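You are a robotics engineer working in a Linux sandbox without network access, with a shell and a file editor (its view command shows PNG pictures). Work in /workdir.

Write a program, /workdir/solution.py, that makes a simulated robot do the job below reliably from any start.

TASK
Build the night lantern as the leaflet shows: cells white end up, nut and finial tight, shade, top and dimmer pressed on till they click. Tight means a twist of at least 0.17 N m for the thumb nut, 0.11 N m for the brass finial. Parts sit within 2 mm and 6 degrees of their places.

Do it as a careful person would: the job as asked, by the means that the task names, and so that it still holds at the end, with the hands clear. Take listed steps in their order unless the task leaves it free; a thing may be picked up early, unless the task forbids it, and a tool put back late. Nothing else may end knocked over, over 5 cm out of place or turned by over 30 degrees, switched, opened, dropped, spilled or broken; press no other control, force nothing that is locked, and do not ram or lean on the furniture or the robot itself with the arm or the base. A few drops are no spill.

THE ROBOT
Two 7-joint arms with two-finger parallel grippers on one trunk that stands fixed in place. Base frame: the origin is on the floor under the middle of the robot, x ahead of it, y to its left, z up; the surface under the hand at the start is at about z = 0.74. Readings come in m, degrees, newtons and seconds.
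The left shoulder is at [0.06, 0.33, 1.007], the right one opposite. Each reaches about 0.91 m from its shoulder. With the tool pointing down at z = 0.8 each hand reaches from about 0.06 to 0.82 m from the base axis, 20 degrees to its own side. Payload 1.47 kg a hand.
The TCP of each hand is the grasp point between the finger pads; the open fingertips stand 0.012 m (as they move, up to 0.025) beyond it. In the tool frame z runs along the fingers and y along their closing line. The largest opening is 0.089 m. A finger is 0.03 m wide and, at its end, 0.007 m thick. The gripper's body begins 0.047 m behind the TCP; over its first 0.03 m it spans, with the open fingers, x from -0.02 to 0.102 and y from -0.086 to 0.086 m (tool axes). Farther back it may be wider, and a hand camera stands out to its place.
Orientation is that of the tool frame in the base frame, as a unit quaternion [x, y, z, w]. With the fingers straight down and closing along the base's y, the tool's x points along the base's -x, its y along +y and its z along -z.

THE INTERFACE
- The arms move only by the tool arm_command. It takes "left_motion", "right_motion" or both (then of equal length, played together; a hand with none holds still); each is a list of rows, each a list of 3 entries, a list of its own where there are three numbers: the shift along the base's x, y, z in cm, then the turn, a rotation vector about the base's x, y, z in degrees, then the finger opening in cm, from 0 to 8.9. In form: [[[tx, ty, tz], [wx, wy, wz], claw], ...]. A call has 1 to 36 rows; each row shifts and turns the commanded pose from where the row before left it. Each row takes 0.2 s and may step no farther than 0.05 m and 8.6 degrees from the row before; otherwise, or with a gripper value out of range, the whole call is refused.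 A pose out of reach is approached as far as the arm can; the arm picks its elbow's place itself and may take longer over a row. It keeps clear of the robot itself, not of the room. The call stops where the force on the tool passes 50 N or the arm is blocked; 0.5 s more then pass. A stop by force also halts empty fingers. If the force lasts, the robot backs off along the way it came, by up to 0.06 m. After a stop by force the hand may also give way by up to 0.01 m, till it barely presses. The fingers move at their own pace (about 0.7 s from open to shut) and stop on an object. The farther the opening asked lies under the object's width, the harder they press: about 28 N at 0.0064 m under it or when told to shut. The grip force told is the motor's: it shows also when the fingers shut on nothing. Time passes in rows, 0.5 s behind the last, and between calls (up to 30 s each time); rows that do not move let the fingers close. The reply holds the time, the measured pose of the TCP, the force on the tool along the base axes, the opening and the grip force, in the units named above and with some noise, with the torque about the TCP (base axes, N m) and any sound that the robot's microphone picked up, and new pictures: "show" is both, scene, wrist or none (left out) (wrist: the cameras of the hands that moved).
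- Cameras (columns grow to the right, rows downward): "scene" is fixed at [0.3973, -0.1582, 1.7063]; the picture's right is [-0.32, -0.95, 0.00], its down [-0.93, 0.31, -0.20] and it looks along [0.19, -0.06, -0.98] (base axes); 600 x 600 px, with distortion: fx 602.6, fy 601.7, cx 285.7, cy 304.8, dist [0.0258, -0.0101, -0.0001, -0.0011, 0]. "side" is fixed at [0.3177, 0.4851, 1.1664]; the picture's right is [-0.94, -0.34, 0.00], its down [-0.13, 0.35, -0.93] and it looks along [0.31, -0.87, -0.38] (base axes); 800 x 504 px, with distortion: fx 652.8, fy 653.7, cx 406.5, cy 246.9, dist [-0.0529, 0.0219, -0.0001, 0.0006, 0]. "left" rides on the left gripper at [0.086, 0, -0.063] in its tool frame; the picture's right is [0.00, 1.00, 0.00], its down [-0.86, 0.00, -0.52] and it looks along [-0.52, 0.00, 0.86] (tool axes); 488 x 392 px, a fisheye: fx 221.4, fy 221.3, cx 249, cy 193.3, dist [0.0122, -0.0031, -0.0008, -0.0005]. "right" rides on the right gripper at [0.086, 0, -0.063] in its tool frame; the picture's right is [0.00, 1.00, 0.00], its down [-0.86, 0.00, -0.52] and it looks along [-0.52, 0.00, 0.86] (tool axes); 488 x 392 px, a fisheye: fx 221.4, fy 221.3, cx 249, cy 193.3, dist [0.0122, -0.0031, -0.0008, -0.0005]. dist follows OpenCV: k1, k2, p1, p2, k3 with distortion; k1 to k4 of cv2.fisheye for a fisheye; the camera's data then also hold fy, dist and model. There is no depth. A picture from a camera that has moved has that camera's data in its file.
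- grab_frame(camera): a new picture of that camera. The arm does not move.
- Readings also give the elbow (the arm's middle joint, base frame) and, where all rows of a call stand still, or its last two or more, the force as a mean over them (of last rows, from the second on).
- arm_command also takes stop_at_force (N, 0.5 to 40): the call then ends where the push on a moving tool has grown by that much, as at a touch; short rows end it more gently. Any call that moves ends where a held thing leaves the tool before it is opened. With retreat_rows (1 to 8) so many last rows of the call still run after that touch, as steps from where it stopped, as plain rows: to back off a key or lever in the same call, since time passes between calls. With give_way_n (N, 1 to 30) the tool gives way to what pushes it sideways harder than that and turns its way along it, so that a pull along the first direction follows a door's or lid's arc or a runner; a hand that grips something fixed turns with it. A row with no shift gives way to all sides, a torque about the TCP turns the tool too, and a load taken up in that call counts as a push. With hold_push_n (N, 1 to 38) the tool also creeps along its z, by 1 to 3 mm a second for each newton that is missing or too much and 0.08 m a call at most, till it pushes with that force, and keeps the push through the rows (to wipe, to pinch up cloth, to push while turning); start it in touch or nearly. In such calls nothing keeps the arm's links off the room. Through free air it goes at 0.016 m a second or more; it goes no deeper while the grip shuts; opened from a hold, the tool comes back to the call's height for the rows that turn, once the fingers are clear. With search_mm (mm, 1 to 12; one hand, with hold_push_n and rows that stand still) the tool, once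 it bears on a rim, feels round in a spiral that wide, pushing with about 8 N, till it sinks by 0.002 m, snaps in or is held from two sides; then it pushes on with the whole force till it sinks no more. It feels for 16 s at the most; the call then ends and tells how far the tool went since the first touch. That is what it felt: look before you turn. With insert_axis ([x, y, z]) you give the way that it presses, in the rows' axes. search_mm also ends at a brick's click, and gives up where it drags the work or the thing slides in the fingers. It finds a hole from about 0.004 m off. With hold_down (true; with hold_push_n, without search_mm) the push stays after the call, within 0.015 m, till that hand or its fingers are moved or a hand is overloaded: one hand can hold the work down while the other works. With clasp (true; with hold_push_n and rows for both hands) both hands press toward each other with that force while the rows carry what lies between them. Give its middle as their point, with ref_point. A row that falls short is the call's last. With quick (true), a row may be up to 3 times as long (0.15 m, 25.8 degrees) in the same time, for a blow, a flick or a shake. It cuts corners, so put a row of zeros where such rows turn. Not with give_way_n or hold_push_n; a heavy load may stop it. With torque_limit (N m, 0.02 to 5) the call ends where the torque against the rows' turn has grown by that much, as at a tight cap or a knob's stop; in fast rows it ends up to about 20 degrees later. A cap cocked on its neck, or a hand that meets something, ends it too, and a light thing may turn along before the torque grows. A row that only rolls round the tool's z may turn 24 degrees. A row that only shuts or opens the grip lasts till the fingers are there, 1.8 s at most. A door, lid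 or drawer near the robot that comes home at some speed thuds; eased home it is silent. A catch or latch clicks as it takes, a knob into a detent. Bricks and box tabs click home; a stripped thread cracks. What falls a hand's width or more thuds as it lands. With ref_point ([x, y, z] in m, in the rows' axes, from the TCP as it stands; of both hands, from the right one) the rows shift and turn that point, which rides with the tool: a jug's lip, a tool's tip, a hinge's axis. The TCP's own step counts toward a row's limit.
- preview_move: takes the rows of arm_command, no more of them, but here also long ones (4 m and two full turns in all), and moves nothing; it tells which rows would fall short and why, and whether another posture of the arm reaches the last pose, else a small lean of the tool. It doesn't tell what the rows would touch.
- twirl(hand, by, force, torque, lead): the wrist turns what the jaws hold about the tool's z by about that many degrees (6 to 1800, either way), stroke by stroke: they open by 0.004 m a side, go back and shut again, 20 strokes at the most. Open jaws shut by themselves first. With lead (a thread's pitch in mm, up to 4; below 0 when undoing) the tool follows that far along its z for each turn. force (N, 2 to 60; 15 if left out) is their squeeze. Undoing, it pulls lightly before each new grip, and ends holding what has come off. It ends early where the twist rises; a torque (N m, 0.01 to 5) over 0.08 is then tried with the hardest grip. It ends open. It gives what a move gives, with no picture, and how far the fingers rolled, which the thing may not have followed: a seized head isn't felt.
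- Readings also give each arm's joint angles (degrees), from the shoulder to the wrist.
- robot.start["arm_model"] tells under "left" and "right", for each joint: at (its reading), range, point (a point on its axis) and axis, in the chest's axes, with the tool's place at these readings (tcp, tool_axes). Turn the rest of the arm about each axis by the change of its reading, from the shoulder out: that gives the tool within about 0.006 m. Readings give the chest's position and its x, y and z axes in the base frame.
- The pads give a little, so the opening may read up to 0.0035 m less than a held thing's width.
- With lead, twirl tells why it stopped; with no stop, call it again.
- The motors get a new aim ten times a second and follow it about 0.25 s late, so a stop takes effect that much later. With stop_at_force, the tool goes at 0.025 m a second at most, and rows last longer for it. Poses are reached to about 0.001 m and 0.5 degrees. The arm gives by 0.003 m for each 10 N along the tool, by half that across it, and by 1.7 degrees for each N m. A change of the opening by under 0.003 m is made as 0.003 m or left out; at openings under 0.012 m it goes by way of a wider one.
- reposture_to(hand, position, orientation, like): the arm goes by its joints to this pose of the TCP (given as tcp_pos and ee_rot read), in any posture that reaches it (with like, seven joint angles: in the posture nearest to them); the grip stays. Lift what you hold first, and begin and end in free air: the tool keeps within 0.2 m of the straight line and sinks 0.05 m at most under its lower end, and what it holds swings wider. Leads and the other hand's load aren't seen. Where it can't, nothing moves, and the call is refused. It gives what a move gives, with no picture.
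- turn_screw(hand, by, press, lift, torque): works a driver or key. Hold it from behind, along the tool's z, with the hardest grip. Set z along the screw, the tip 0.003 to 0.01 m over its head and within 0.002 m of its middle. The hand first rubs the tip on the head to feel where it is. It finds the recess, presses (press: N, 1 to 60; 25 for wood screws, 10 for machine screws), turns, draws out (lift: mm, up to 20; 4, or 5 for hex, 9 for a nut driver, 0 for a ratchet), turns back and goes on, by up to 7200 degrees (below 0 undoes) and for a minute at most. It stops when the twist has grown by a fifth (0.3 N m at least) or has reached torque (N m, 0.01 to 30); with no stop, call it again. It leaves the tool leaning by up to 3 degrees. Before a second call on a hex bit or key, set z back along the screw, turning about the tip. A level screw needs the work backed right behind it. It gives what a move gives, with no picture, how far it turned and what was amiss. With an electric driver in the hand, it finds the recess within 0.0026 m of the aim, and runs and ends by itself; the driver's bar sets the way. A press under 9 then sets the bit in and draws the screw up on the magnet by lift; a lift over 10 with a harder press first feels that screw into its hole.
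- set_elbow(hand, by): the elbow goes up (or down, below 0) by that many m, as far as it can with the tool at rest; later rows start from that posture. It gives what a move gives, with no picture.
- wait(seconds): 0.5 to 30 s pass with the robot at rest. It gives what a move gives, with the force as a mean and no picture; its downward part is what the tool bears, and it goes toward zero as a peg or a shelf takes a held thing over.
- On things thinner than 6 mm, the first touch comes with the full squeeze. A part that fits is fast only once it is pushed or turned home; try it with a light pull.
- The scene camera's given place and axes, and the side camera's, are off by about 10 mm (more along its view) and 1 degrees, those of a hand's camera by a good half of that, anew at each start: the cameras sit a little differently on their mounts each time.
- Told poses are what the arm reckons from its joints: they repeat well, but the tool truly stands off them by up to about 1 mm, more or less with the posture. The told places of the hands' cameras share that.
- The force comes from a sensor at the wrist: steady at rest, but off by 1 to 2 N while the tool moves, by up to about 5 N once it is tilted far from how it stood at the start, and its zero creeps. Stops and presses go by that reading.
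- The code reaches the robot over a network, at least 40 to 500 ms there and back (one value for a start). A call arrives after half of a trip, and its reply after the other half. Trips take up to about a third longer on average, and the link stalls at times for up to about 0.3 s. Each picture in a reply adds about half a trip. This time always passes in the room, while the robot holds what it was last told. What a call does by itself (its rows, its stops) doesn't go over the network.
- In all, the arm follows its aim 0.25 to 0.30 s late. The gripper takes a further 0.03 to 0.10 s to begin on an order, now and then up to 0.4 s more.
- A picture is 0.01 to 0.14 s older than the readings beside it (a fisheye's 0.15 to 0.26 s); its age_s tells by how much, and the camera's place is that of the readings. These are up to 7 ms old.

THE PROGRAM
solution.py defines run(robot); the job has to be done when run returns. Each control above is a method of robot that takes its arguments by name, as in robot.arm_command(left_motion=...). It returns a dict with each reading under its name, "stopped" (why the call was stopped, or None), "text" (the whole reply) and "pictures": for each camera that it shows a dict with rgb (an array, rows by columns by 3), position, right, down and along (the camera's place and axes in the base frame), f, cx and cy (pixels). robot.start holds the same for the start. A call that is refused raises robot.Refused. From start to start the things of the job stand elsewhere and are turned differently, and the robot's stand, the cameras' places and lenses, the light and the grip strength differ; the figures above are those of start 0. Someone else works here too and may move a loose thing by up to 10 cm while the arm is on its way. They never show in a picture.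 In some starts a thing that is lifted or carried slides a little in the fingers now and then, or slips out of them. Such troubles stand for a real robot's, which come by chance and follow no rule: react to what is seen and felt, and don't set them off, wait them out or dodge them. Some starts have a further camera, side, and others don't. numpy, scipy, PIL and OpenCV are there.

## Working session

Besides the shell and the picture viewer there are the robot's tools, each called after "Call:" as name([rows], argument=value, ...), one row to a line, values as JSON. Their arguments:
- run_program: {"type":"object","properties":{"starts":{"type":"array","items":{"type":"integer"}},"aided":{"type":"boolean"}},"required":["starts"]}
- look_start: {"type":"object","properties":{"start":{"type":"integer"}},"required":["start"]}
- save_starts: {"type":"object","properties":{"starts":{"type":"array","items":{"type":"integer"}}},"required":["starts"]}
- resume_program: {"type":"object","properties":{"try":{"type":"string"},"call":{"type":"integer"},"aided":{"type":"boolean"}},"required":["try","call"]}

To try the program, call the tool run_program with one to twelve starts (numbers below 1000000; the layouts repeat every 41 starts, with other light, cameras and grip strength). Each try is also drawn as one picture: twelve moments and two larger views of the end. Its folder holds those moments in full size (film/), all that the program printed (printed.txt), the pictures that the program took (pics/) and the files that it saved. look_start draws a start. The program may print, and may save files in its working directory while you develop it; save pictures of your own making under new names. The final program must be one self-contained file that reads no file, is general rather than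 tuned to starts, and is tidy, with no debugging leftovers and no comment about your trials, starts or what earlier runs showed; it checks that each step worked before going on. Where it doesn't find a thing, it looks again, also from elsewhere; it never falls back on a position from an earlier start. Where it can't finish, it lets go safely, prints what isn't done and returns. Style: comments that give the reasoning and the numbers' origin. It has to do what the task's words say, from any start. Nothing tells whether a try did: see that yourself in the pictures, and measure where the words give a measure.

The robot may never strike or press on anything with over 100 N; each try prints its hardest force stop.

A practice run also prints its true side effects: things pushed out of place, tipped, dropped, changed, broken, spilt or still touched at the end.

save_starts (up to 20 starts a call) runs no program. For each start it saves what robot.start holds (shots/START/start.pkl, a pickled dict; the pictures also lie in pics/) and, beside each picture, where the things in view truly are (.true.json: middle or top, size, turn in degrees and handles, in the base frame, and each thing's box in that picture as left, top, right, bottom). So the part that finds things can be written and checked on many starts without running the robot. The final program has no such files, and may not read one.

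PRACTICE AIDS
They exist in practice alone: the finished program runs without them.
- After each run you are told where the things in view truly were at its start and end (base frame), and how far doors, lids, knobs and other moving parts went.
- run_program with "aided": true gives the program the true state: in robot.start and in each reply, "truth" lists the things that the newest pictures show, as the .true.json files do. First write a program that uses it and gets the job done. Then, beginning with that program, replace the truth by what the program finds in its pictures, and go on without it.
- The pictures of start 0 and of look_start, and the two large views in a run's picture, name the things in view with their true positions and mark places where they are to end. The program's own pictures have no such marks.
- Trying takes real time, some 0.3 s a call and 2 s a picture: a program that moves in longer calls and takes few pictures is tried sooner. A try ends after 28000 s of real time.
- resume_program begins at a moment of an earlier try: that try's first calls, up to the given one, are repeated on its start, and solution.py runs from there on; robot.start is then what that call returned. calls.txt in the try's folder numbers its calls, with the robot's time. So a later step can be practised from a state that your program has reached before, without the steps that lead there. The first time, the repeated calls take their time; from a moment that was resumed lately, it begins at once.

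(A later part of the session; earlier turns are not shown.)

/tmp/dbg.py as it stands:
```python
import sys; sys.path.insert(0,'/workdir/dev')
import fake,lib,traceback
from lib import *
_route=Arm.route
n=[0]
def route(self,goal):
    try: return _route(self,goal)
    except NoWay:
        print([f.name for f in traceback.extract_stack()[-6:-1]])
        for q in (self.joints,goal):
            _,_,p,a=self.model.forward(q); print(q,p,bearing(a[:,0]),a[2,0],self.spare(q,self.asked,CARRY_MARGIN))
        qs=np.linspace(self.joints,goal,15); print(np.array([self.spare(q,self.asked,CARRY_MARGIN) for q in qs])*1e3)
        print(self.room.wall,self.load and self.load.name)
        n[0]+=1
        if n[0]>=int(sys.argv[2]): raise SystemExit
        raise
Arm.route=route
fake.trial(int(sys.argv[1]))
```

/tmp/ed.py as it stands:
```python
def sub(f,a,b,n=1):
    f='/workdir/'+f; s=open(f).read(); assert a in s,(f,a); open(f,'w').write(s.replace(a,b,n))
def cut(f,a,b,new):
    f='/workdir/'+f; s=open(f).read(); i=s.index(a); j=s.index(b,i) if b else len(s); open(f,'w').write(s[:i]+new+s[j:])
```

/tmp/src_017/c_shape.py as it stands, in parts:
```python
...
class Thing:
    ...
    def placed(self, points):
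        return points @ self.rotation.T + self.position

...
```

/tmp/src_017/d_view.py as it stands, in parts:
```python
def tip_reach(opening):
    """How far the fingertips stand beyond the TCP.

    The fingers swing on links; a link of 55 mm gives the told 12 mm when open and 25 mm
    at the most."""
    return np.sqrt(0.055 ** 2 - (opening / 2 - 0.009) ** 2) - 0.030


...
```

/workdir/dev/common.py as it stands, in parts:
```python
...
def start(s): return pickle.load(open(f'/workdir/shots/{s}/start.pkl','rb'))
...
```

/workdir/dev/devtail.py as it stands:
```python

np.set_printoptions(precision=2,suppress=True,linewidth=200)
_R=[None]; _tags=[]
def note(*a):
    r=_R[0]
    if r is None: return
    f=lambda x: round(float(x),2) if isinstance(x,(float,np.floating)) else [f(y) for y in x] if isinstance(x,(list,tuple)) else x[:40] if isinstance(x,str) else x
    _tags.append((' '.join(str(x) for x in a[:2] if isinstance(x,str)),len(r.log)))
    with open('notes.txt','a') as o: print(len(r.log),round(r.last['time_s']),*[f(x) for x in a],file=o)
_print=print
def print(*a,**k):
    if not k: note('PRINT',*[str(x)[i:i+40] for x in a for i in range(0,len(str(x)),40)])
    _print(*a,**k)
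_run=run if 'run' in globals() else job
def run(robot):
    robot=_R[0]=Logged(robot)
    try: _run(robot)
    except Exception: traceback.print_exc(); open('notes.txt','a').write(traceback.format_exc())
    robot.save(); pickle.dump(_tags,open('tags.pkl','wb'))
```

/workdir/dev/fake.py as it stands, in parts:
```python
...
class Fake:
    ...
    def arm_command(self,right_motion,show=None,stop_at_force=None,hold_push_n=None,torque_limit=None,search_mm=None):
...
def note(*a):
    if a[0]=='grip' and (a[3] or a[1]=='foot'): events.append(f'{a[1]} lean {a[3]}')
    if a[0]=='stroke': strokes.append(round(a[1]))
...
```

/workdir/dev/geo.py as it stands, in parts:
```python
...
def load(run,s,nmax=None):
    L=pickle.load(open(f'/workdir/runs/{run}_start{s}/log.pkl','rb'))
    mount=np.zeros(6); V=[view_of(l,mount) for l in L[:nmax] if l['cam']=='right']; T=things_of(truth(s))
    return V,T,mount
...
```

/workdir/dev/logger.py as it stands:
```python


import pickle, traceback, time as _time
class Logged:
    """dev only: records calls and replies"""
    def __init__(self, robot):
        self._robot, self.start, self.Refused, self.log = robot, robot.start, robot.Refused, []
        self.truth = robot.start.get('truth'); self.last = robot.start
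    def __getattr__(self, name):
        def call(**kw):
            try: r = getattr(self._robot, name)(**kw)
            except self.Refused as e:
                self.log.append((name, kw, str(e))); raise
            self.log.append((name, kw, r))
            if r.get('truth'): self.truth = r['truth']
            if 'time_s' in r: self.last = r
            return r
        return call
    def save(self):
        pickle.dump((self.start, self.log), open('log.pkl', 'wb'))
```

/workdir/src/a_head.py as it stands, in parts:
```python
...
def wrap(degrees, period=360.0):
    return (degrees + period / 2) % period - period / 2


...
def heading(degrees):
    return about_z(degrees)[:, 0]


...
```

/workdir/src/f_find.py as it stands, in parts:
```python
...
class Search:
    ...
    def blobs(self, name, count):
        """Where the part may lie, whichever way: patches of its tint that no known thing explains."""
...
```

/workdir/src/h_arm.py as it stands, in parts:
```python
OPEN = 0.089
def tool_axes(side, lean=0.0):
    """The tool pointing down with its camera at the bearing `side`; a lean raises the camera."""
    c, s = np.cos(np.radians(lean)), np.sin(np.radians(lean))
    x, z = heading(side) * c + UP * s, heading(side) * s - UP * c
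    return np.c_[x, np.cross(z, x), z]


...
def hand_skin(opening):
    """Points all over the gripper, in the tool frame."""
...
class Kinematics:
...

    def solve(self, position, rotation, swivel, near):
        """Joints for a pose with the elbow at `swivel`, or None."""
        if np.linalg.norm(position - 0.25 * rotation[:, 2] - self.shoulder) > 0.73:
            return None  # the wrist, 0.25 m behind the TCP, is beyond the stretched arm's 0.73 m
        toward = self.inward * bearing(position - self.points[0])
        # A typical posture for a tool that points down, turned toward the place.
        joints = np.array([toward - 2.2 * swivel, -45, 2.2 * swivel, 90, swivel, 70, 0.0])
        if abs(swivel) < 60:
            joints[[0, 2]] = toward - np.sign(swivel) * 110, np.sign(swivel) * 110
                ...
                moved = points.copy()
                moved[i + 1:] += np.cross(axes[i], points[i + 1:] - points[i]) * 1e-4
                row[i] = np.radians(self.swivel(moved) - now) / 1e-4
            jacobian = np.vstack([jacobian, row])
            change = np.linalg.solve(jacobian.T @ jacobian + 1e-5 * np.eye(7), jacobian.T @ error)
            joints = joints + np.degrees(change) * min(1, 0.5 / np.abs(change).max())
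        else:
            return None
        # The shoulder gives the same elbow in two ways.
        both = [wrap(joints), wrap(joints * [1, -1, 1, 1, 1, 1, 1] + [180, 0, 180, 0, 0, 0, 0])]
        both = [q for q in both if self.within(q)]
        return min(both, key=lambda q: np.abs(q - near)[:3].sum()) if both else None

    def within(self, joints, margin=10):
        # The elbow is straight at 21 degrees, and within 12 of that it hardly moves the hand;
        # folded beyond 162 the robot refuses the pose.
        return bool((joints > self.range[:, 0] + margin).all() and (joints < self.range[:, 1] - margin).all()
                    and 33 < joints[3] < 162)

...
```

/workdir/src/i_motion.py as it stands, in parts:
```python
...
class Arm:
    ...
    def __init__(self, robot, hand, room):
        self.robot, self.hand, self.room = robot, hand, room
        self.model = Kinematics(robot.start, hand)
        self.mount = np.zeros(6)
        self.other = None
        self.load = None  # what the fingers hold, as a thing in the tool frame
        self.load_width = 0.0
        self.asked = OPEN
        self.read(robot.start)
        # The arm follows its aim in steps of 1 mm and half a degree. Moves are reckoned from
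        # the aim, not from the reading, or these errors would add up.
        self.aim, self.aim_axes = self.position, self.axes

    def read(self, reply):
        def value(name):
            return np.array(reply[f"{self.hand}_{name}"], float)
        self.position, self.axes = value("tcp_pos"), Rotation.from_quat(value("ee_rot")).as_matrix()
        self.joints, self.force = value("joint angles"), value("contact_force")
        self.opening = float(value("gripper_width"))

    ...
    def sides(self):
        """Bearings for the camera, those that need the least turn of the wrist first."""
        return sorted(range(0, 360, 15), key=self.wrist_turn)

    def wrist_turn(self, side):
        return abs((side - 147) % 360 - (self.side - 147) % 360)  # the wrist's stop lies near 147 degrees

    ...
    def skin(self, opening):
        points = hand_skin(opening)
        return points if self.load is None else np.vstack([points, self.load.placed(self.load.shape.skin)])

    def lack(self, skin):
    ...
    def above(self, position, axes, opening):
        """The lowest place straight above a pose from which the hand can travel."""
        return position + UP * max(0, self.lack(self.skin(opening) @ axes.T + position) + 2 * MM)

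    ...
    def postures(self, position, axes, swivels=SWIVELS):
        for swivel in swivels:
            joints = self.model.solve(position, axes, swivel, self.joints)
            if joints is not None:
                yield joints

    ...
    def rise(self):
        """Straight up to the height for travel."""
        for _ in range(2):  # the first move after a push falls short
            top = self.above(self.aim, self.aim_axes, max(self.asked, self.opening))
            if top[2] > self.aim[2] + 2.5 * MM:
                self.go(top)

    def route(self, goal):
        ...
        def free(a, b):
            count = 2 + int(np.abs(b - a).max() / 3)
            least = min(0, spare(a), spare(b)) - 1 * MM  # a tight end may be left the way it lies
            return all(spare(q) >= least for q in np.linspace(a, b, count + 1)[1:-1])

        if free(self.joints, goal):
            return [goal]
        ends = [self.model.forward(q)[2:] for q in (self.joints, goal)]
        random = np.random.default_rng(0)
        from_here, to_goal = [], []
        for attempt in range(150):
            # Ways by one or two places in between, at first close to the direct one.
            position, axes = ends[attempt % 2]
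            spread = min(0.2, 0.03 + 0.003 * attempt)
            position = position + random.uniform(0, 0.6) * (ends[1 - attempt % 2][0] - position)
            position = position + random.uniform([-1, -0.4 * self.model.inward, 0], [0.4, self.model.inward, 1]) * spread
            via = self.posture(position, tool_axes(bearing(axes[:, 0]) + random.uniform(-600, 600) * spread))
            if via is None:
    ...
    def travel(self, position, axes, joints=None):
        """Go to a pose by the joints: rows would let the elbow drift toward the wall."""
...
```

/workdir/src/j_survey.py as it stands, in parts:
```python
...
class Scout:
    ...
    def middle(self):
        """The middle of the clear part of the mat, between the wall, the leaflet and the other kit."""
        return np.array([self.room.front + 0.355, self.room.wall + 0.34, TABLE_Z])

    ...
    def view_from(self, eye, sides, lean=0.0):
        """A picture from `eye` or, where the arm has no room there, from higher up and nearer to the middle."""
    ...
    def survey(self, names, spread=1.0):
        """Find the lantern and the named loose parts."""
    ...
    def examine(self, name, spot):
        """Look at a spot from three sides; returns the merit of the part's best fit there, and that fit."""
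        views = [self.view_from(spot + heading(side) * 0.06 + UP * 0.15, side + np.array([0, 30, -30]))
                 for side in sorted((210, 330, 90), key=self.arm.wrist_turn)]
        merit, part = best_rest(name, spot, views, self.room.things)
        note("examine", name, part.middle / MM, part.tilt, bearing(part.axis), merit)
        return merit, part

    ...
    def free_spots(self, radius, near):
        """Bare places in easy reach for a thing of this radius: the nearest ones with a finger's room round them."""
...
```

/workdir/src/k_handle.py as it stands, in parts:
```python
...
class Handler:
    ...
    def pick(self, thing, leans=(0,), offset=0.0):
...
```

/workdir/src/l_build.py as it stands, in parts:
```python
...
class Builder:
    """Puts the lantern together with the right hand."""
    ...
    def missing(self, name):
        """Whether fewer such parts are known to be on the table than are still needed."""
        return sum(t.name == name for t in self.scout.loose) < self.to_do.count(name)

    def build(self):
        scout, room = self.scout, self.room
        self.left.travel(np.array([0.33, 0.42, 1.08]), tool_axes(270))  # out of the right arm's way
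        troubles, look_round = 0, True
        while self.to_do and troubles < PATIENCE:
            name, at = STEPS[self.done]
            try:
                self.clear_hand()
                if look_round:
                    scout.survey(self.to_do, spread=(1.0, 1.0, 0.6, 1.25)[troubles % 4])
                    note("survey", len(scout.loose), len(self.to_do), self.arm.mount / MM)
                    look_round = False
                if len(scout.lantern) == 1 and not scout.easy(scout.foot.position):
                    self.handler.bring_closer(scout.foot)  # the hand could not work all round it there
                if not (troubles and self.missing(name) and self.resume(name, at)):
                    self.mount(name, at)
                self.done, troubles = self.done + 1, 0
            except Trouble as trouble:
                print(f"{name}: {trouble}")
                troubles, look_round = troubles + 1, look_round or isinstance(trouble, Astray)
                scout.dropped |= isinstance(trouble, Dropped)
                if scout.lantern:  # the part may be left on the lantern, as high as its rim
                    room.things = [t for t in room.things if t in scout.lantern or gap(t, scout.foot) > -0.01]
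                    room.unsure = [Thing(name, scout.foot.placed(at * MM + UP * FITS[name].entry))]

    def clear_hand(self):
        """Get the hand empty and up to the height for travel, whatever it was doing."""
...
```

```bash
cd /workdir; python3 - <<'E'
import sys; sys.path.insert(0,'dev')
from lib import *
for s in range(30):
    st=start(s); print(s,np.round(st['right_joint angles']).astype(int),np.round(st['left_joint angles']).astype(int))
print(st['arm_model']['right']['range'])
E
```

```text
0 [-65 -42  39 118  25  96 149] [  26    5   11   89   -1   86 -142]
1 [-61 -34  32 118  18  92 147] [  27    1    7  108    0   71 -146]
2 [-67 -18  43 118  13  75 152] [  26    7   13   97   -2   76 -140]
3 [-70 -34  40 114  21  92 146] [  26   12   18   94   -4   75 -136]
4 [-61 -48  24 128  18  97 138] [  25    8   16   93   -2   79 -139]
5 [-62 -26  45 112  18  87 160] [  26    6   12   93   -2   81 -141]
6 [-60 -47  26 128  18  95 140] [  45    7    5   86   -1   87 -129]
7 [-63 -39  28 122  17  94 141] [  24    6   15   98   -2   75 -141]
8 [-76 -22  51 122  17  73 148] [  25    5   12  106   -1   70 -143]
9 [-61 -32  31 117  16  91 146] [  25    9   16   94   -2   77 -139]
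10 [-66 -38  56 128  31  78 156] [  25    5   12   99   -1   77 -142]
11 [-65 -37  54 124  30  80 158] [   5    5   23  103   -2   72 -151]
12 [-61 -42  31 126  20  92 144] [  42    4    6   91    0   85 -131]
13 [-57 -37  37 128  21  83 152] [  17   12   22   81   -4   87 -142]
14 [-54 -42  35 122  23  94 155] [  32    9    8   89   -1   82 -139]
15 [-62 -26  42 115  17  86 156] [  28    0    6  106    0   75 -147]
16 [-56 -45  34 137  24  84 146] [   7   17   30   88   -8   78 -143]
17 [-57 -40  30 122  19  94 148] [  44    4    5  100    0   77 -131]
18 [-54 -48  40 124  28  95 158] [  29    2    5  112    0   66 -146]
19 [-64 -37  51 123  28  83 157] [   6    6   24   97   -3   77 -150]
20 [-59 -41  32 126  20  90 146] [  29    1    6  105    0   74 -146]
21 [-64 -44  36 120  24  97 146] [  28   -2    4  107    0   75 -148]
22 [-60 -52  22 129  17  99 137] [  36    2   12  102    0   77 -132]
23 [-58 -62  26 144  23  96 137] [  40   14    4   92   -1   74 -136]
24 [-64 -41  37 122  23  93 146] [  31    9   10   93   -2   78 -139]
25 [-77 -19  55 117  16  75 153] [  61   -8  -18  103   -2   84 -137]
26 [-54 -47  40 124  28  96 158] [  25    4   12  109   -1   66 -143]
27 [-59 -51  34 124  27 101 150] [  43    2    5   97    0   81 -132]
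28 [-57 -50  44 126  32  93 157] [  38  -14    0  110    0   83 -142]
29 [-61 -32  39 117  20  88 153] [  33   -7    8  110    1   78 -139]
[[-175.0, 175.0], [-116.0, 118.0], [-175.0, 175.0], [-3.0, 181.0], [-175.0, 175.0], [-95.0, 178.0], [-175.0, 175.0]]
```

```bash
cd /workdir; cat > /tmp/e4.py <<'E'
exec(open('/tmp/ed.py').read())
sub('src/h_arm.py',"def solve(self, position, rotation, swivel, near):","def solve(self, position, rotation, swivel):")
cut('src/h_arm.py',"        # The shoulder gives the same elbow","    def within",'''        if joints[1] > 0:  # the shoulder gives the same elbow in two ways; changing over takes a wide swing
            joints = joints * [1, -1, 1, 1, 1, 1, 1] + [180, 0, 180, 0, 0, 0, 0]
        return wrap(joints) if self.within(wrap(joints)) else None

''')
sub('src/i_motion.py',"swivel, self.joints)","swivel)")
sub('src/i_motion.py',"        random = np.random.default_rng(0)\n","        random = np.random.default_rng(self.retries)\n")
sub('src/i_motion.py',"        self.asked = OPEN\n","        self.asked = OPEN\n        self.retries = 0  # a step that is tried again is tried in another way\n")
sub('src/i_motion.py','''        return sorted(range(0, 360, 15), key=self.wrist_turn)
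''','''        return sorted(range(0, 360, 15), key=lambda side: self.wrist_turn(side + 100 * self.retries))
''')
sub('src/l_build.py',"            name, at = STEPS[self.done]\n","            name, at = STEPS[self.done]\n            self.arm.retries = troubles\n")
E
python3 /tmp/e4.py; export OMP_NUM_THREADS=1 OPENBLAS_NUM_THREADS=1; (python3 dev/fake.py 0 1 2 3 4 5 6 7 8 9 10 11 12 13 14 > /tmp/f1.txt 2>&1 &) ; python3 dev/fake.py 15 16 17 18 19 20 21 22 23 24 25 26 27 28 29 > /tmp/f2.txt 2>&1; sleep 20; cat /tmp/f1.txt /tmp/f2.txt
```

```text
0 left [] calls 406 t 710 cpu 23.6 strokes 16 ['cell lean 15']
1 left [] calls 420 t 723 cpu 25.1 strokes 16 ['collar lean 25', 'plate lean 15']
2 left [] calls 440 t 752 cpu 35.8 strokes 16 ['barrel lean 15', 'oblique 30', 'collar lean 35', 'shade lean 15']
3 left [] calls 403 t 691 cpu 25.2 strokes 16 ['collar lean 15']
4 left [] calls 402 t 681 cpu 22.5 strokes 16 ['collar lean 15']
5 left [] calls 390 t 679 cpu 25.1 strokes 15 []
6 left [] calls 416 t 719 cpu 18.5 strokes 16 ['foot lean 15']
7 left [] calls 397 t 683 cpu 14.6 strokes 16 ['shade lean 15']
8 left [] calls 416 t 715 cpu 23.1 strokes 16 ['oblique 45', 'collar lean 35', 'plate lean 25']
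9 left [] calls 408 t 735 cpu 25.3 strokes 15 ['top lean 15']
10 left [] calls 404 t 686 cpu 15.0 strokes 16 ['plate lean 15']
11 left [] calls 395 t 678 cpu 15.0 strokes 15 []
12 left [] calls 403 t 691 cpu 22.0 strokes 16 ['collar lean 15']
13 left [] calls 414 t 708 cpu 25.2 strokes 15 ['collar lean 15']
14 left [] calls 427 t 733 cpu 26.2 strokes 16 ['cell lean 25', 'collar lean 15']
 for the right arm
barrel: no free way for the right arm
barrel: no free way for the right arm
barrel: no free way for the right arm
barrel: no free way for the right arm
barrel: no free way for the right arm
barrel: no free way for the right arm
15 left ['barrel', 'dimmer', 'collar', 'plate', 'nut', 'filter', 'shade', 'top', 'finial'] calls 268 t 441 cpu 83.6 strokes 0 ['barrel lean 15']
barrel: no free way for the right arm
15 left [] calls 441 t 756 cpu 38.2 strokes 16 ['barrel lean 15', 'dimmer lean 15']
16 left [] calls 394 t 690 cpu 23.8 strokes 15 []
17 left [] calls 440 t 776 cpu 29.5 strokes 15 ['cell lean 25', 'collar lean 15', 'shade lean 15']
18 left [] calls 379 t 654 cpu 29.7 strokes 15 []
19 left [] calls 405 t 697 cpu 20.5 strokes 16 ['plate lean 15']
20 left [] calls 416 t 723 cpu 24.9 strokes 16 ['collar lean 15', 'shade lean 15']
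21 left [] calls 421 t 733 cpu 20.0 strokes 15 ['barrel lean 15', 'collar lean 25']
22 left [] calls 392 t 680 cpu 26.6 strokes 16 []
23 left [] calls 394 t 677 cpu 24.3 strokes 16 []
24 left [] calls 435 t 738 cpu 29.8 strokes 16 ['dimmer lean 15', 'collar lean 15', 'filter lean 15']
25 left [] calls 412 t 703 cpu 18.1 strokes 16 ['foot lean 0']
26 left [] calls 401 t 678 cpu 20.2 strokes 16 ['plate lean 25']
27 left [] calls 436 t 738 cpu 16.7 strokes 16 ['cell lean 25', 'dimmer lean 15', 'collar lean 15']
28 left [] calls 412 t 703 cpu 19.9 strokes 16 ['collar lean 25']
29 left [] calls 419 t 731 cpu 17.4 strokes 16 ['dimmer lean 15', 'collar lean 15']
```

```bash
cd /workdir; export OMP_NUM_THREADS=1 OPENBLAS_NUM_THREADS=1; python3 /tmp/dbg.py 15 1
```

```text
['<module>', 'trial', 'build', 'mount', 'travel']
[ -99.29  -47.8    92.04  122.06   53.12   67.74 -123.05] [ 0.52 -0.29  0.87] 89.9999979820358 -1.0442685310848264e-08 0.0019999946732693445
[ -91.51  -47.54   92.8   118.36   51.93   69.37 -111.6 ] [ 0.52 -0.21  0.88] 89.99999756768466 1.4510971580987408e-08 0.0019999953728283733
[  2.     2.78   3.57   4.36  -4.74  -5.25  -4.45 -24.45 -23.65 -22.85 -22.05 -21.24 -20.43 -19.62   2.  ]
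-0.547 barrel
```

```bash
cd /workdir; cat > /tmp/e5.py <<'E'
exec(open('/tmp/ed.py').read())
sub('src/i_motion.py','''        points = hand_skin(opening)
        return points if self.load is None else np.vstack([points, self.load.placed(self.load.shape.skin)])
''','''        """Points on the hand and its load, and in their middle, so that no post is left to stand up inside them."""
        points = [hand_skin(opening), [0, 0, tip_reach(opening)]]
        return np.vstack(points if self.load is None else points + [self.load.position, self.load.placed(self.load.shape.skin)])
''')
E
python3 /tmp/e5.py; export OMP_NUM_THREADS=1 OPENBLAS_NUM_THREADS=1; (python3 dev/fake.py 1 2 8 6 > /tmp/f1.txt 2>&1 &) ; python3 dev/fake.py 15 17 20 27 > /tmp/f2.txt 2>&1; sleep 10; cat /tmp/f1.txt /tmp/f2.txt
cat > dev/x6.py <<'E'

def run(robot):
    """dev: drop every part in mid-carry"""
    b=Builder(robot); arm,scout,room,h=b.arm,b.scout,b.room,b.handler
    b.left.travel(np.array([0.33, 0.42, 1.08]), tool_axes(270))
    scout.survey(b.to_do)
    rng=np.random.default_rng(1)
    for part in sorted(scout.loose,key=lambda t:['cell','finial','nut','dimmer','filter','shade','barrel','top','plate','collar'].index(t.name)):
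        if part.name in('plate','collar'): continue
        try:
            h.pick(part)
            spot=None
            for s,_ in zip(scout.free_spots(0.05,scout.middle+[0.03,0.0,0]),range(1)): spot=s
            if spot is None: spot=next(scout.free_spots(0.025,scout.middle))
            way=heading(rng.uniform(0,360)); side=arm.side
            p=arm.above(spot-way*0.09+UP*0.05,tool_axes(side),0.06); p[2]=max(p[2],arm.above(spot+way*0.12+UP*0.05,tool_axes(side),0.06)[2])
            arm.travel(p,tool_axes(side))
            w=(arm.load_width+0.02)*100; arm.load=None
            rows=[[(way*3.5).tolist(),[0,0,0],0]]+[[(way*3.5).tolist(),[0,0,0],w]]*4
            r=robot.arm_command(right_motion=rows); arm.read(r); arm.aim,arm.aim_axes,arm.asked=arm.position,arm.axes,w/100
            robot.wait(seconds=3)
            arm.rise()
            v=scout.view_from(spot+heading(180)*0.12+UP*0.25,[180,210,150])
            T=robot.truth; T=T['things'] if isinstance(T,dict) else T
            names={'cell':'green cell','barrel':'battery barrel','filter':'amber filter','nut':'thumb nut','shade':'lantern shade','top':'lantern top','finial':'brass finial','dimmer':'dimmer cap'}
            c=sorted([t for t in T if t['name']==names[part.name]],key=lambda t:np.linalg.norm(np.array(t['centre'][:2])-spot[:2]))
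            c=[t for t in c if not any(np.linalg.norm(np.array(t['centre'][:2])-x.middle[:2])<0.012 for x in room.things)]
            note('DROP',part.name,spot/MM,way,[(t['centre'],t['tilt'],t['yaw']) for t in c[:1]].__repr__()[:40],str([(t['tilt'],t['yaw']) for t in c[:1]]))
            if c:
                at=np.array([*c[0]['centre'][:2],TABLE_Z])
                merit,fit=scout.examine(part.name,at+[0.003,-0.004,0])
                room.things.append(fit)
        except Trouble as e:
            print(part.name,e); b.clear_hand()
    scout.dropped=True; room.things=[t for t in room.things if t.tilt<5]
    scout.survey(b.to_do)
    note('survey',len(scout.loose))
    for name in dict.fromkeys(b.to_do):
        if b.missing(name): note('blobs',name,np.round(np.array(scout.search.blobs(name,4))[:,:2]/MM).tolist())
E
python3 dev/build.py l dev/x6.py dev/logger.py dev/devtail.py
```

```text
1 left [] calls 422 t 728 cpu 20.1 strokes 16 ['collar lean 25', 'plate lean 15']
2 left [] calls 442 t 755 cpu 23.6 strokes 16 ['barrel lean 15', 'oblique 30', 'collar lean 35', 'shade lean 15']
8 left [] calls 416 t 717 cpu 16.3 strokes 16 ['oblique 45', 'collar lean 35', 'plate lean 25']
6 left [] calls 418 t 723 cpu 17.9 strokes 16 ['foot lean 15']
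15 left [] calls 421 t 715 cpu 21.4 strokes 16 ['barrel lean 15', 'dimmer lean 15']
17 left [] calls 438 t 773 cpu 24.0 strokes 15 ['cell lean 25', 'collar lean 15', 'shade lean 15']
20 left [] calls 416 t 725 cpu 20.5 strokes 16 ['collar lean 15', 'shade lean 15']
27 left [] calls 436 t 738 cpu 16.1 strokes 16 ['cell lean 25', 'dimmer lean 15', 'collar lean 15']
1894 lines
```

```bash
cd /workdir; ls; ls src dev runs; wc -l src/*; cat dev/build.py; cat dev/x6.py; cat dev/devtail.py; cat dev/logger.py
```

```text
dev
pics
runs
shots
solution.py
src
start0
view
dev:
armfit.py
base0.py
build.py
common.py
devtail.py
drift.py
fake.py
geo.json
geo.py
geofit.pkl
geofit.py
kin.py
lib.py
logger.py
mounts.pkl
nt.sh
rings.py
sheet.py
short.sh
showlog.py
side.py
t_ik.py
tagsheet.py
x1.py
x2.py
x3.py
x4.py
x5.py
x6.py
xhead.py
zoom.py

runs:
003_start0
004_start10
004_start19
004_start26
005_start16
006_start16
007_start19
008_start19
009_start19
010_start11
010_start16
010_start18
011_start18
012_start18
013_start18
014_start17
014_start2
014_start6
014_start8
015_start13
015_start14
015_start20
015_start24
015_start25
015_start27
015_start28
016_start11
016_start16
017_start11
017_start17
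017_start2
017_start6
018_start11

src:
a_head.py
c2_parts.py
c_shape.py
d_view.py
e_fit.py
f_find.py
g_room.py
h_arm.py
i_motion.py
j_survey.py
k_handle.py
l_build.py
   47 src/a_head.py
   68 src/c2_parts.py
  144 src/c_shape.py
  155 src/d_view.py
  163 src/e_fit.py
  105 src/f_find.py
   88 src/g_room.py
  132 src/h_arm.py
  251 src/i_motion.py
  192 src/j_survey.py
  155 src/k_handle.py
  316 src/l_build.py
 1816 total
import sys,glob
files=sorted(glob.glob('/workdir/src/*.py'),key=lambda f:f.split('/')[-1].replace('c2','cz'))
upto=sys.argv[1]
files=[f for f in files if f.split('/')[-1][0]<=upto]
s=''.join(open(f).read() for f in files+sys.argv[2:])
open('/workdir/solution.py','w').write(s)
compile(s,'solution.py','exec'); print(len(s.splitlines()),'lines')

def run(robot):
    """dev: drop every part in mid-carry"""
    b=Builder(robot); arm,scout,room,h=b.arm,b.scout,b.room,b.handler
    b.left.travel(np.array([0.33, 0.42, 1.08]), tool_axes(270))
    scout.survey(b.to_do)
    rng=np.random.default_rng(1)
    for part in sorted(scout.loose,key=lambda t:['cell','finial','nut','dimmer','filter','shade','barrel','top','plate','collar'].index(t.name)):
        if part.name in('plate','collar'): continue
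        try:
            h.pick(part)
            spot=None
            for s,_ in zip(scout.free_spots(0.05,scout.middle+[0.03,0.0,0]),range(1)): spot=s
            if spot is None: spot=next(scout.free_spots(0.025,scout.middle))
            way=heading(rng.uniform(0,360)); side=arm.side
            p=arm.above(spot-way*0.09+UP*0.05,tool_axes(side),0.06); p[2]=max(p[2],arm.above(spot+way*0.12+UP*0.05,tool_axes(side),0.06)[2])
            arm.travel(p,tool_axes(side))
            w=(arm.load_width+0.02)*100; arm.load=None
            rows=[[(way*3.5).tolist(),[0,0,0],0]]+[[(way*3.5).tolist(),[0,0,0],w]]*4
            r=robot.arm_command(right_motion=rows); arm.read(r); arm.aim,arm.aim_axes,arm.asked=arm.position,arm.axes,w/100
            robot.wait(seconds=3)
            arm.rise()
            v=scout.view_from(spot+heading(180)*0.12+UP*0.25,[180,210,150])
            T=robot.truth; T=T['things'] if isinstance(T,dict) else T
            names={'cell':'green cell','barrel':'battery barrel','filter':'amber filter','nut':'thumb nut','shade':'lantern shade','top':'lantern top','finial':'brass finial','dimmer':'dimmer cap'}
            c=sorted([t for t in T if t['name']==names[part.name]],key=lambda t:np.linalg.norm(np.array(t['centre'][:2])-spot[:2]))
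            c=[t for t in c if not any(np.linalg.norm(np.array(t['centre'][:2])-x.middle[:2])<0.012 for x in room.things)]
            note('DROP',part.name,spot/MM,way,[(t['centre'],t['tilt'],t['yaw']) for t in c[:1]].__repr__()[:40],str([(t['tilt'],t['yaw']) for t in c[:1]]))
            if c:
                at=np.array([*c[0]['centre'][:2],TABLE_Z])
                merit,fit=scout.examine(part.name,at+[0.003,-0.004,0])
                room.things.append(fit)
        except Trouble as e:
            print(part.name,e); b.clear_hand()
    scout.dropped=True; room.things=[t for t in room.things if t.tilt<5]
    scout.survey(b.to_do)
    note('survey',len(scout.loose))
    for name in dict.fromkeys(b.to_do):
        if b.missing(name): note('blobs',name,np.round(np.array(scout.search.blobs(name,4))[:,:2]/MM).tolist())

np.set_printoptions(precision=2,suppress=True,linewidth=200)
_R=[None]; _tags=[]
def note(*a):
    r=_R[0]
    if r is None: return
    f=lambda x: round(float(x),2) if isinstance(x,(float,np.floating)) else [f(y) for y in x] if isinstance(x,(list,tuple)) else x[:40] if isinstance(x,str) else x
    _tags.append((' '.join(str(x) for x in a[:2] if isinstance(x,str)),len(r.log)))
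    with open('notes.txt','a') as o: print(len(r.log),round(r.last['time_s']),*[f(x) for x in a],file=o)
_print=print
def print(*a,**k):
    if not k: note('PRINT',*[str(x)[i:i+40] for x in a for i in range(0,len(str(x)),40)])
    _print(*a,**k)
_run=run if 'run' in globals() else job
def run(robot):
    robot=_R[0]=Logged(robot)
    try: _run(robot)
    except Exception: traceback.print_exc(); open('notes.txt','a').write(traceback.format_exc())
    robot.save(); pickle.dump(_tags,open('tags.pkl','wb'))


import pickle, traceback, time as _time
class Logged:
    """dev only: records calls and replies"""
    def __init__(self, robot):
        self._robot, self.start, self.Refused, self.log = robot, robot.start, robot.Refused, []
        self.truth = robot.start.get('truth'); self.last = robot.start
    def __getattr__(self, name):
        def call(**kw):
            try: r = getattr(self._robot, name)(**kw)
            except self.Refused as e:
                self.log.append((name, kw, str(e))); raise
            self.log.append((name, kw, r))
            if r.get('truth'): self.truth = r['truth']
            if 'time_s' in r: self.last = r
            return r
        return call
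    def save(self):
        pickle.dump((self.start, self.log), open('log.pkl', 'wb'))
```

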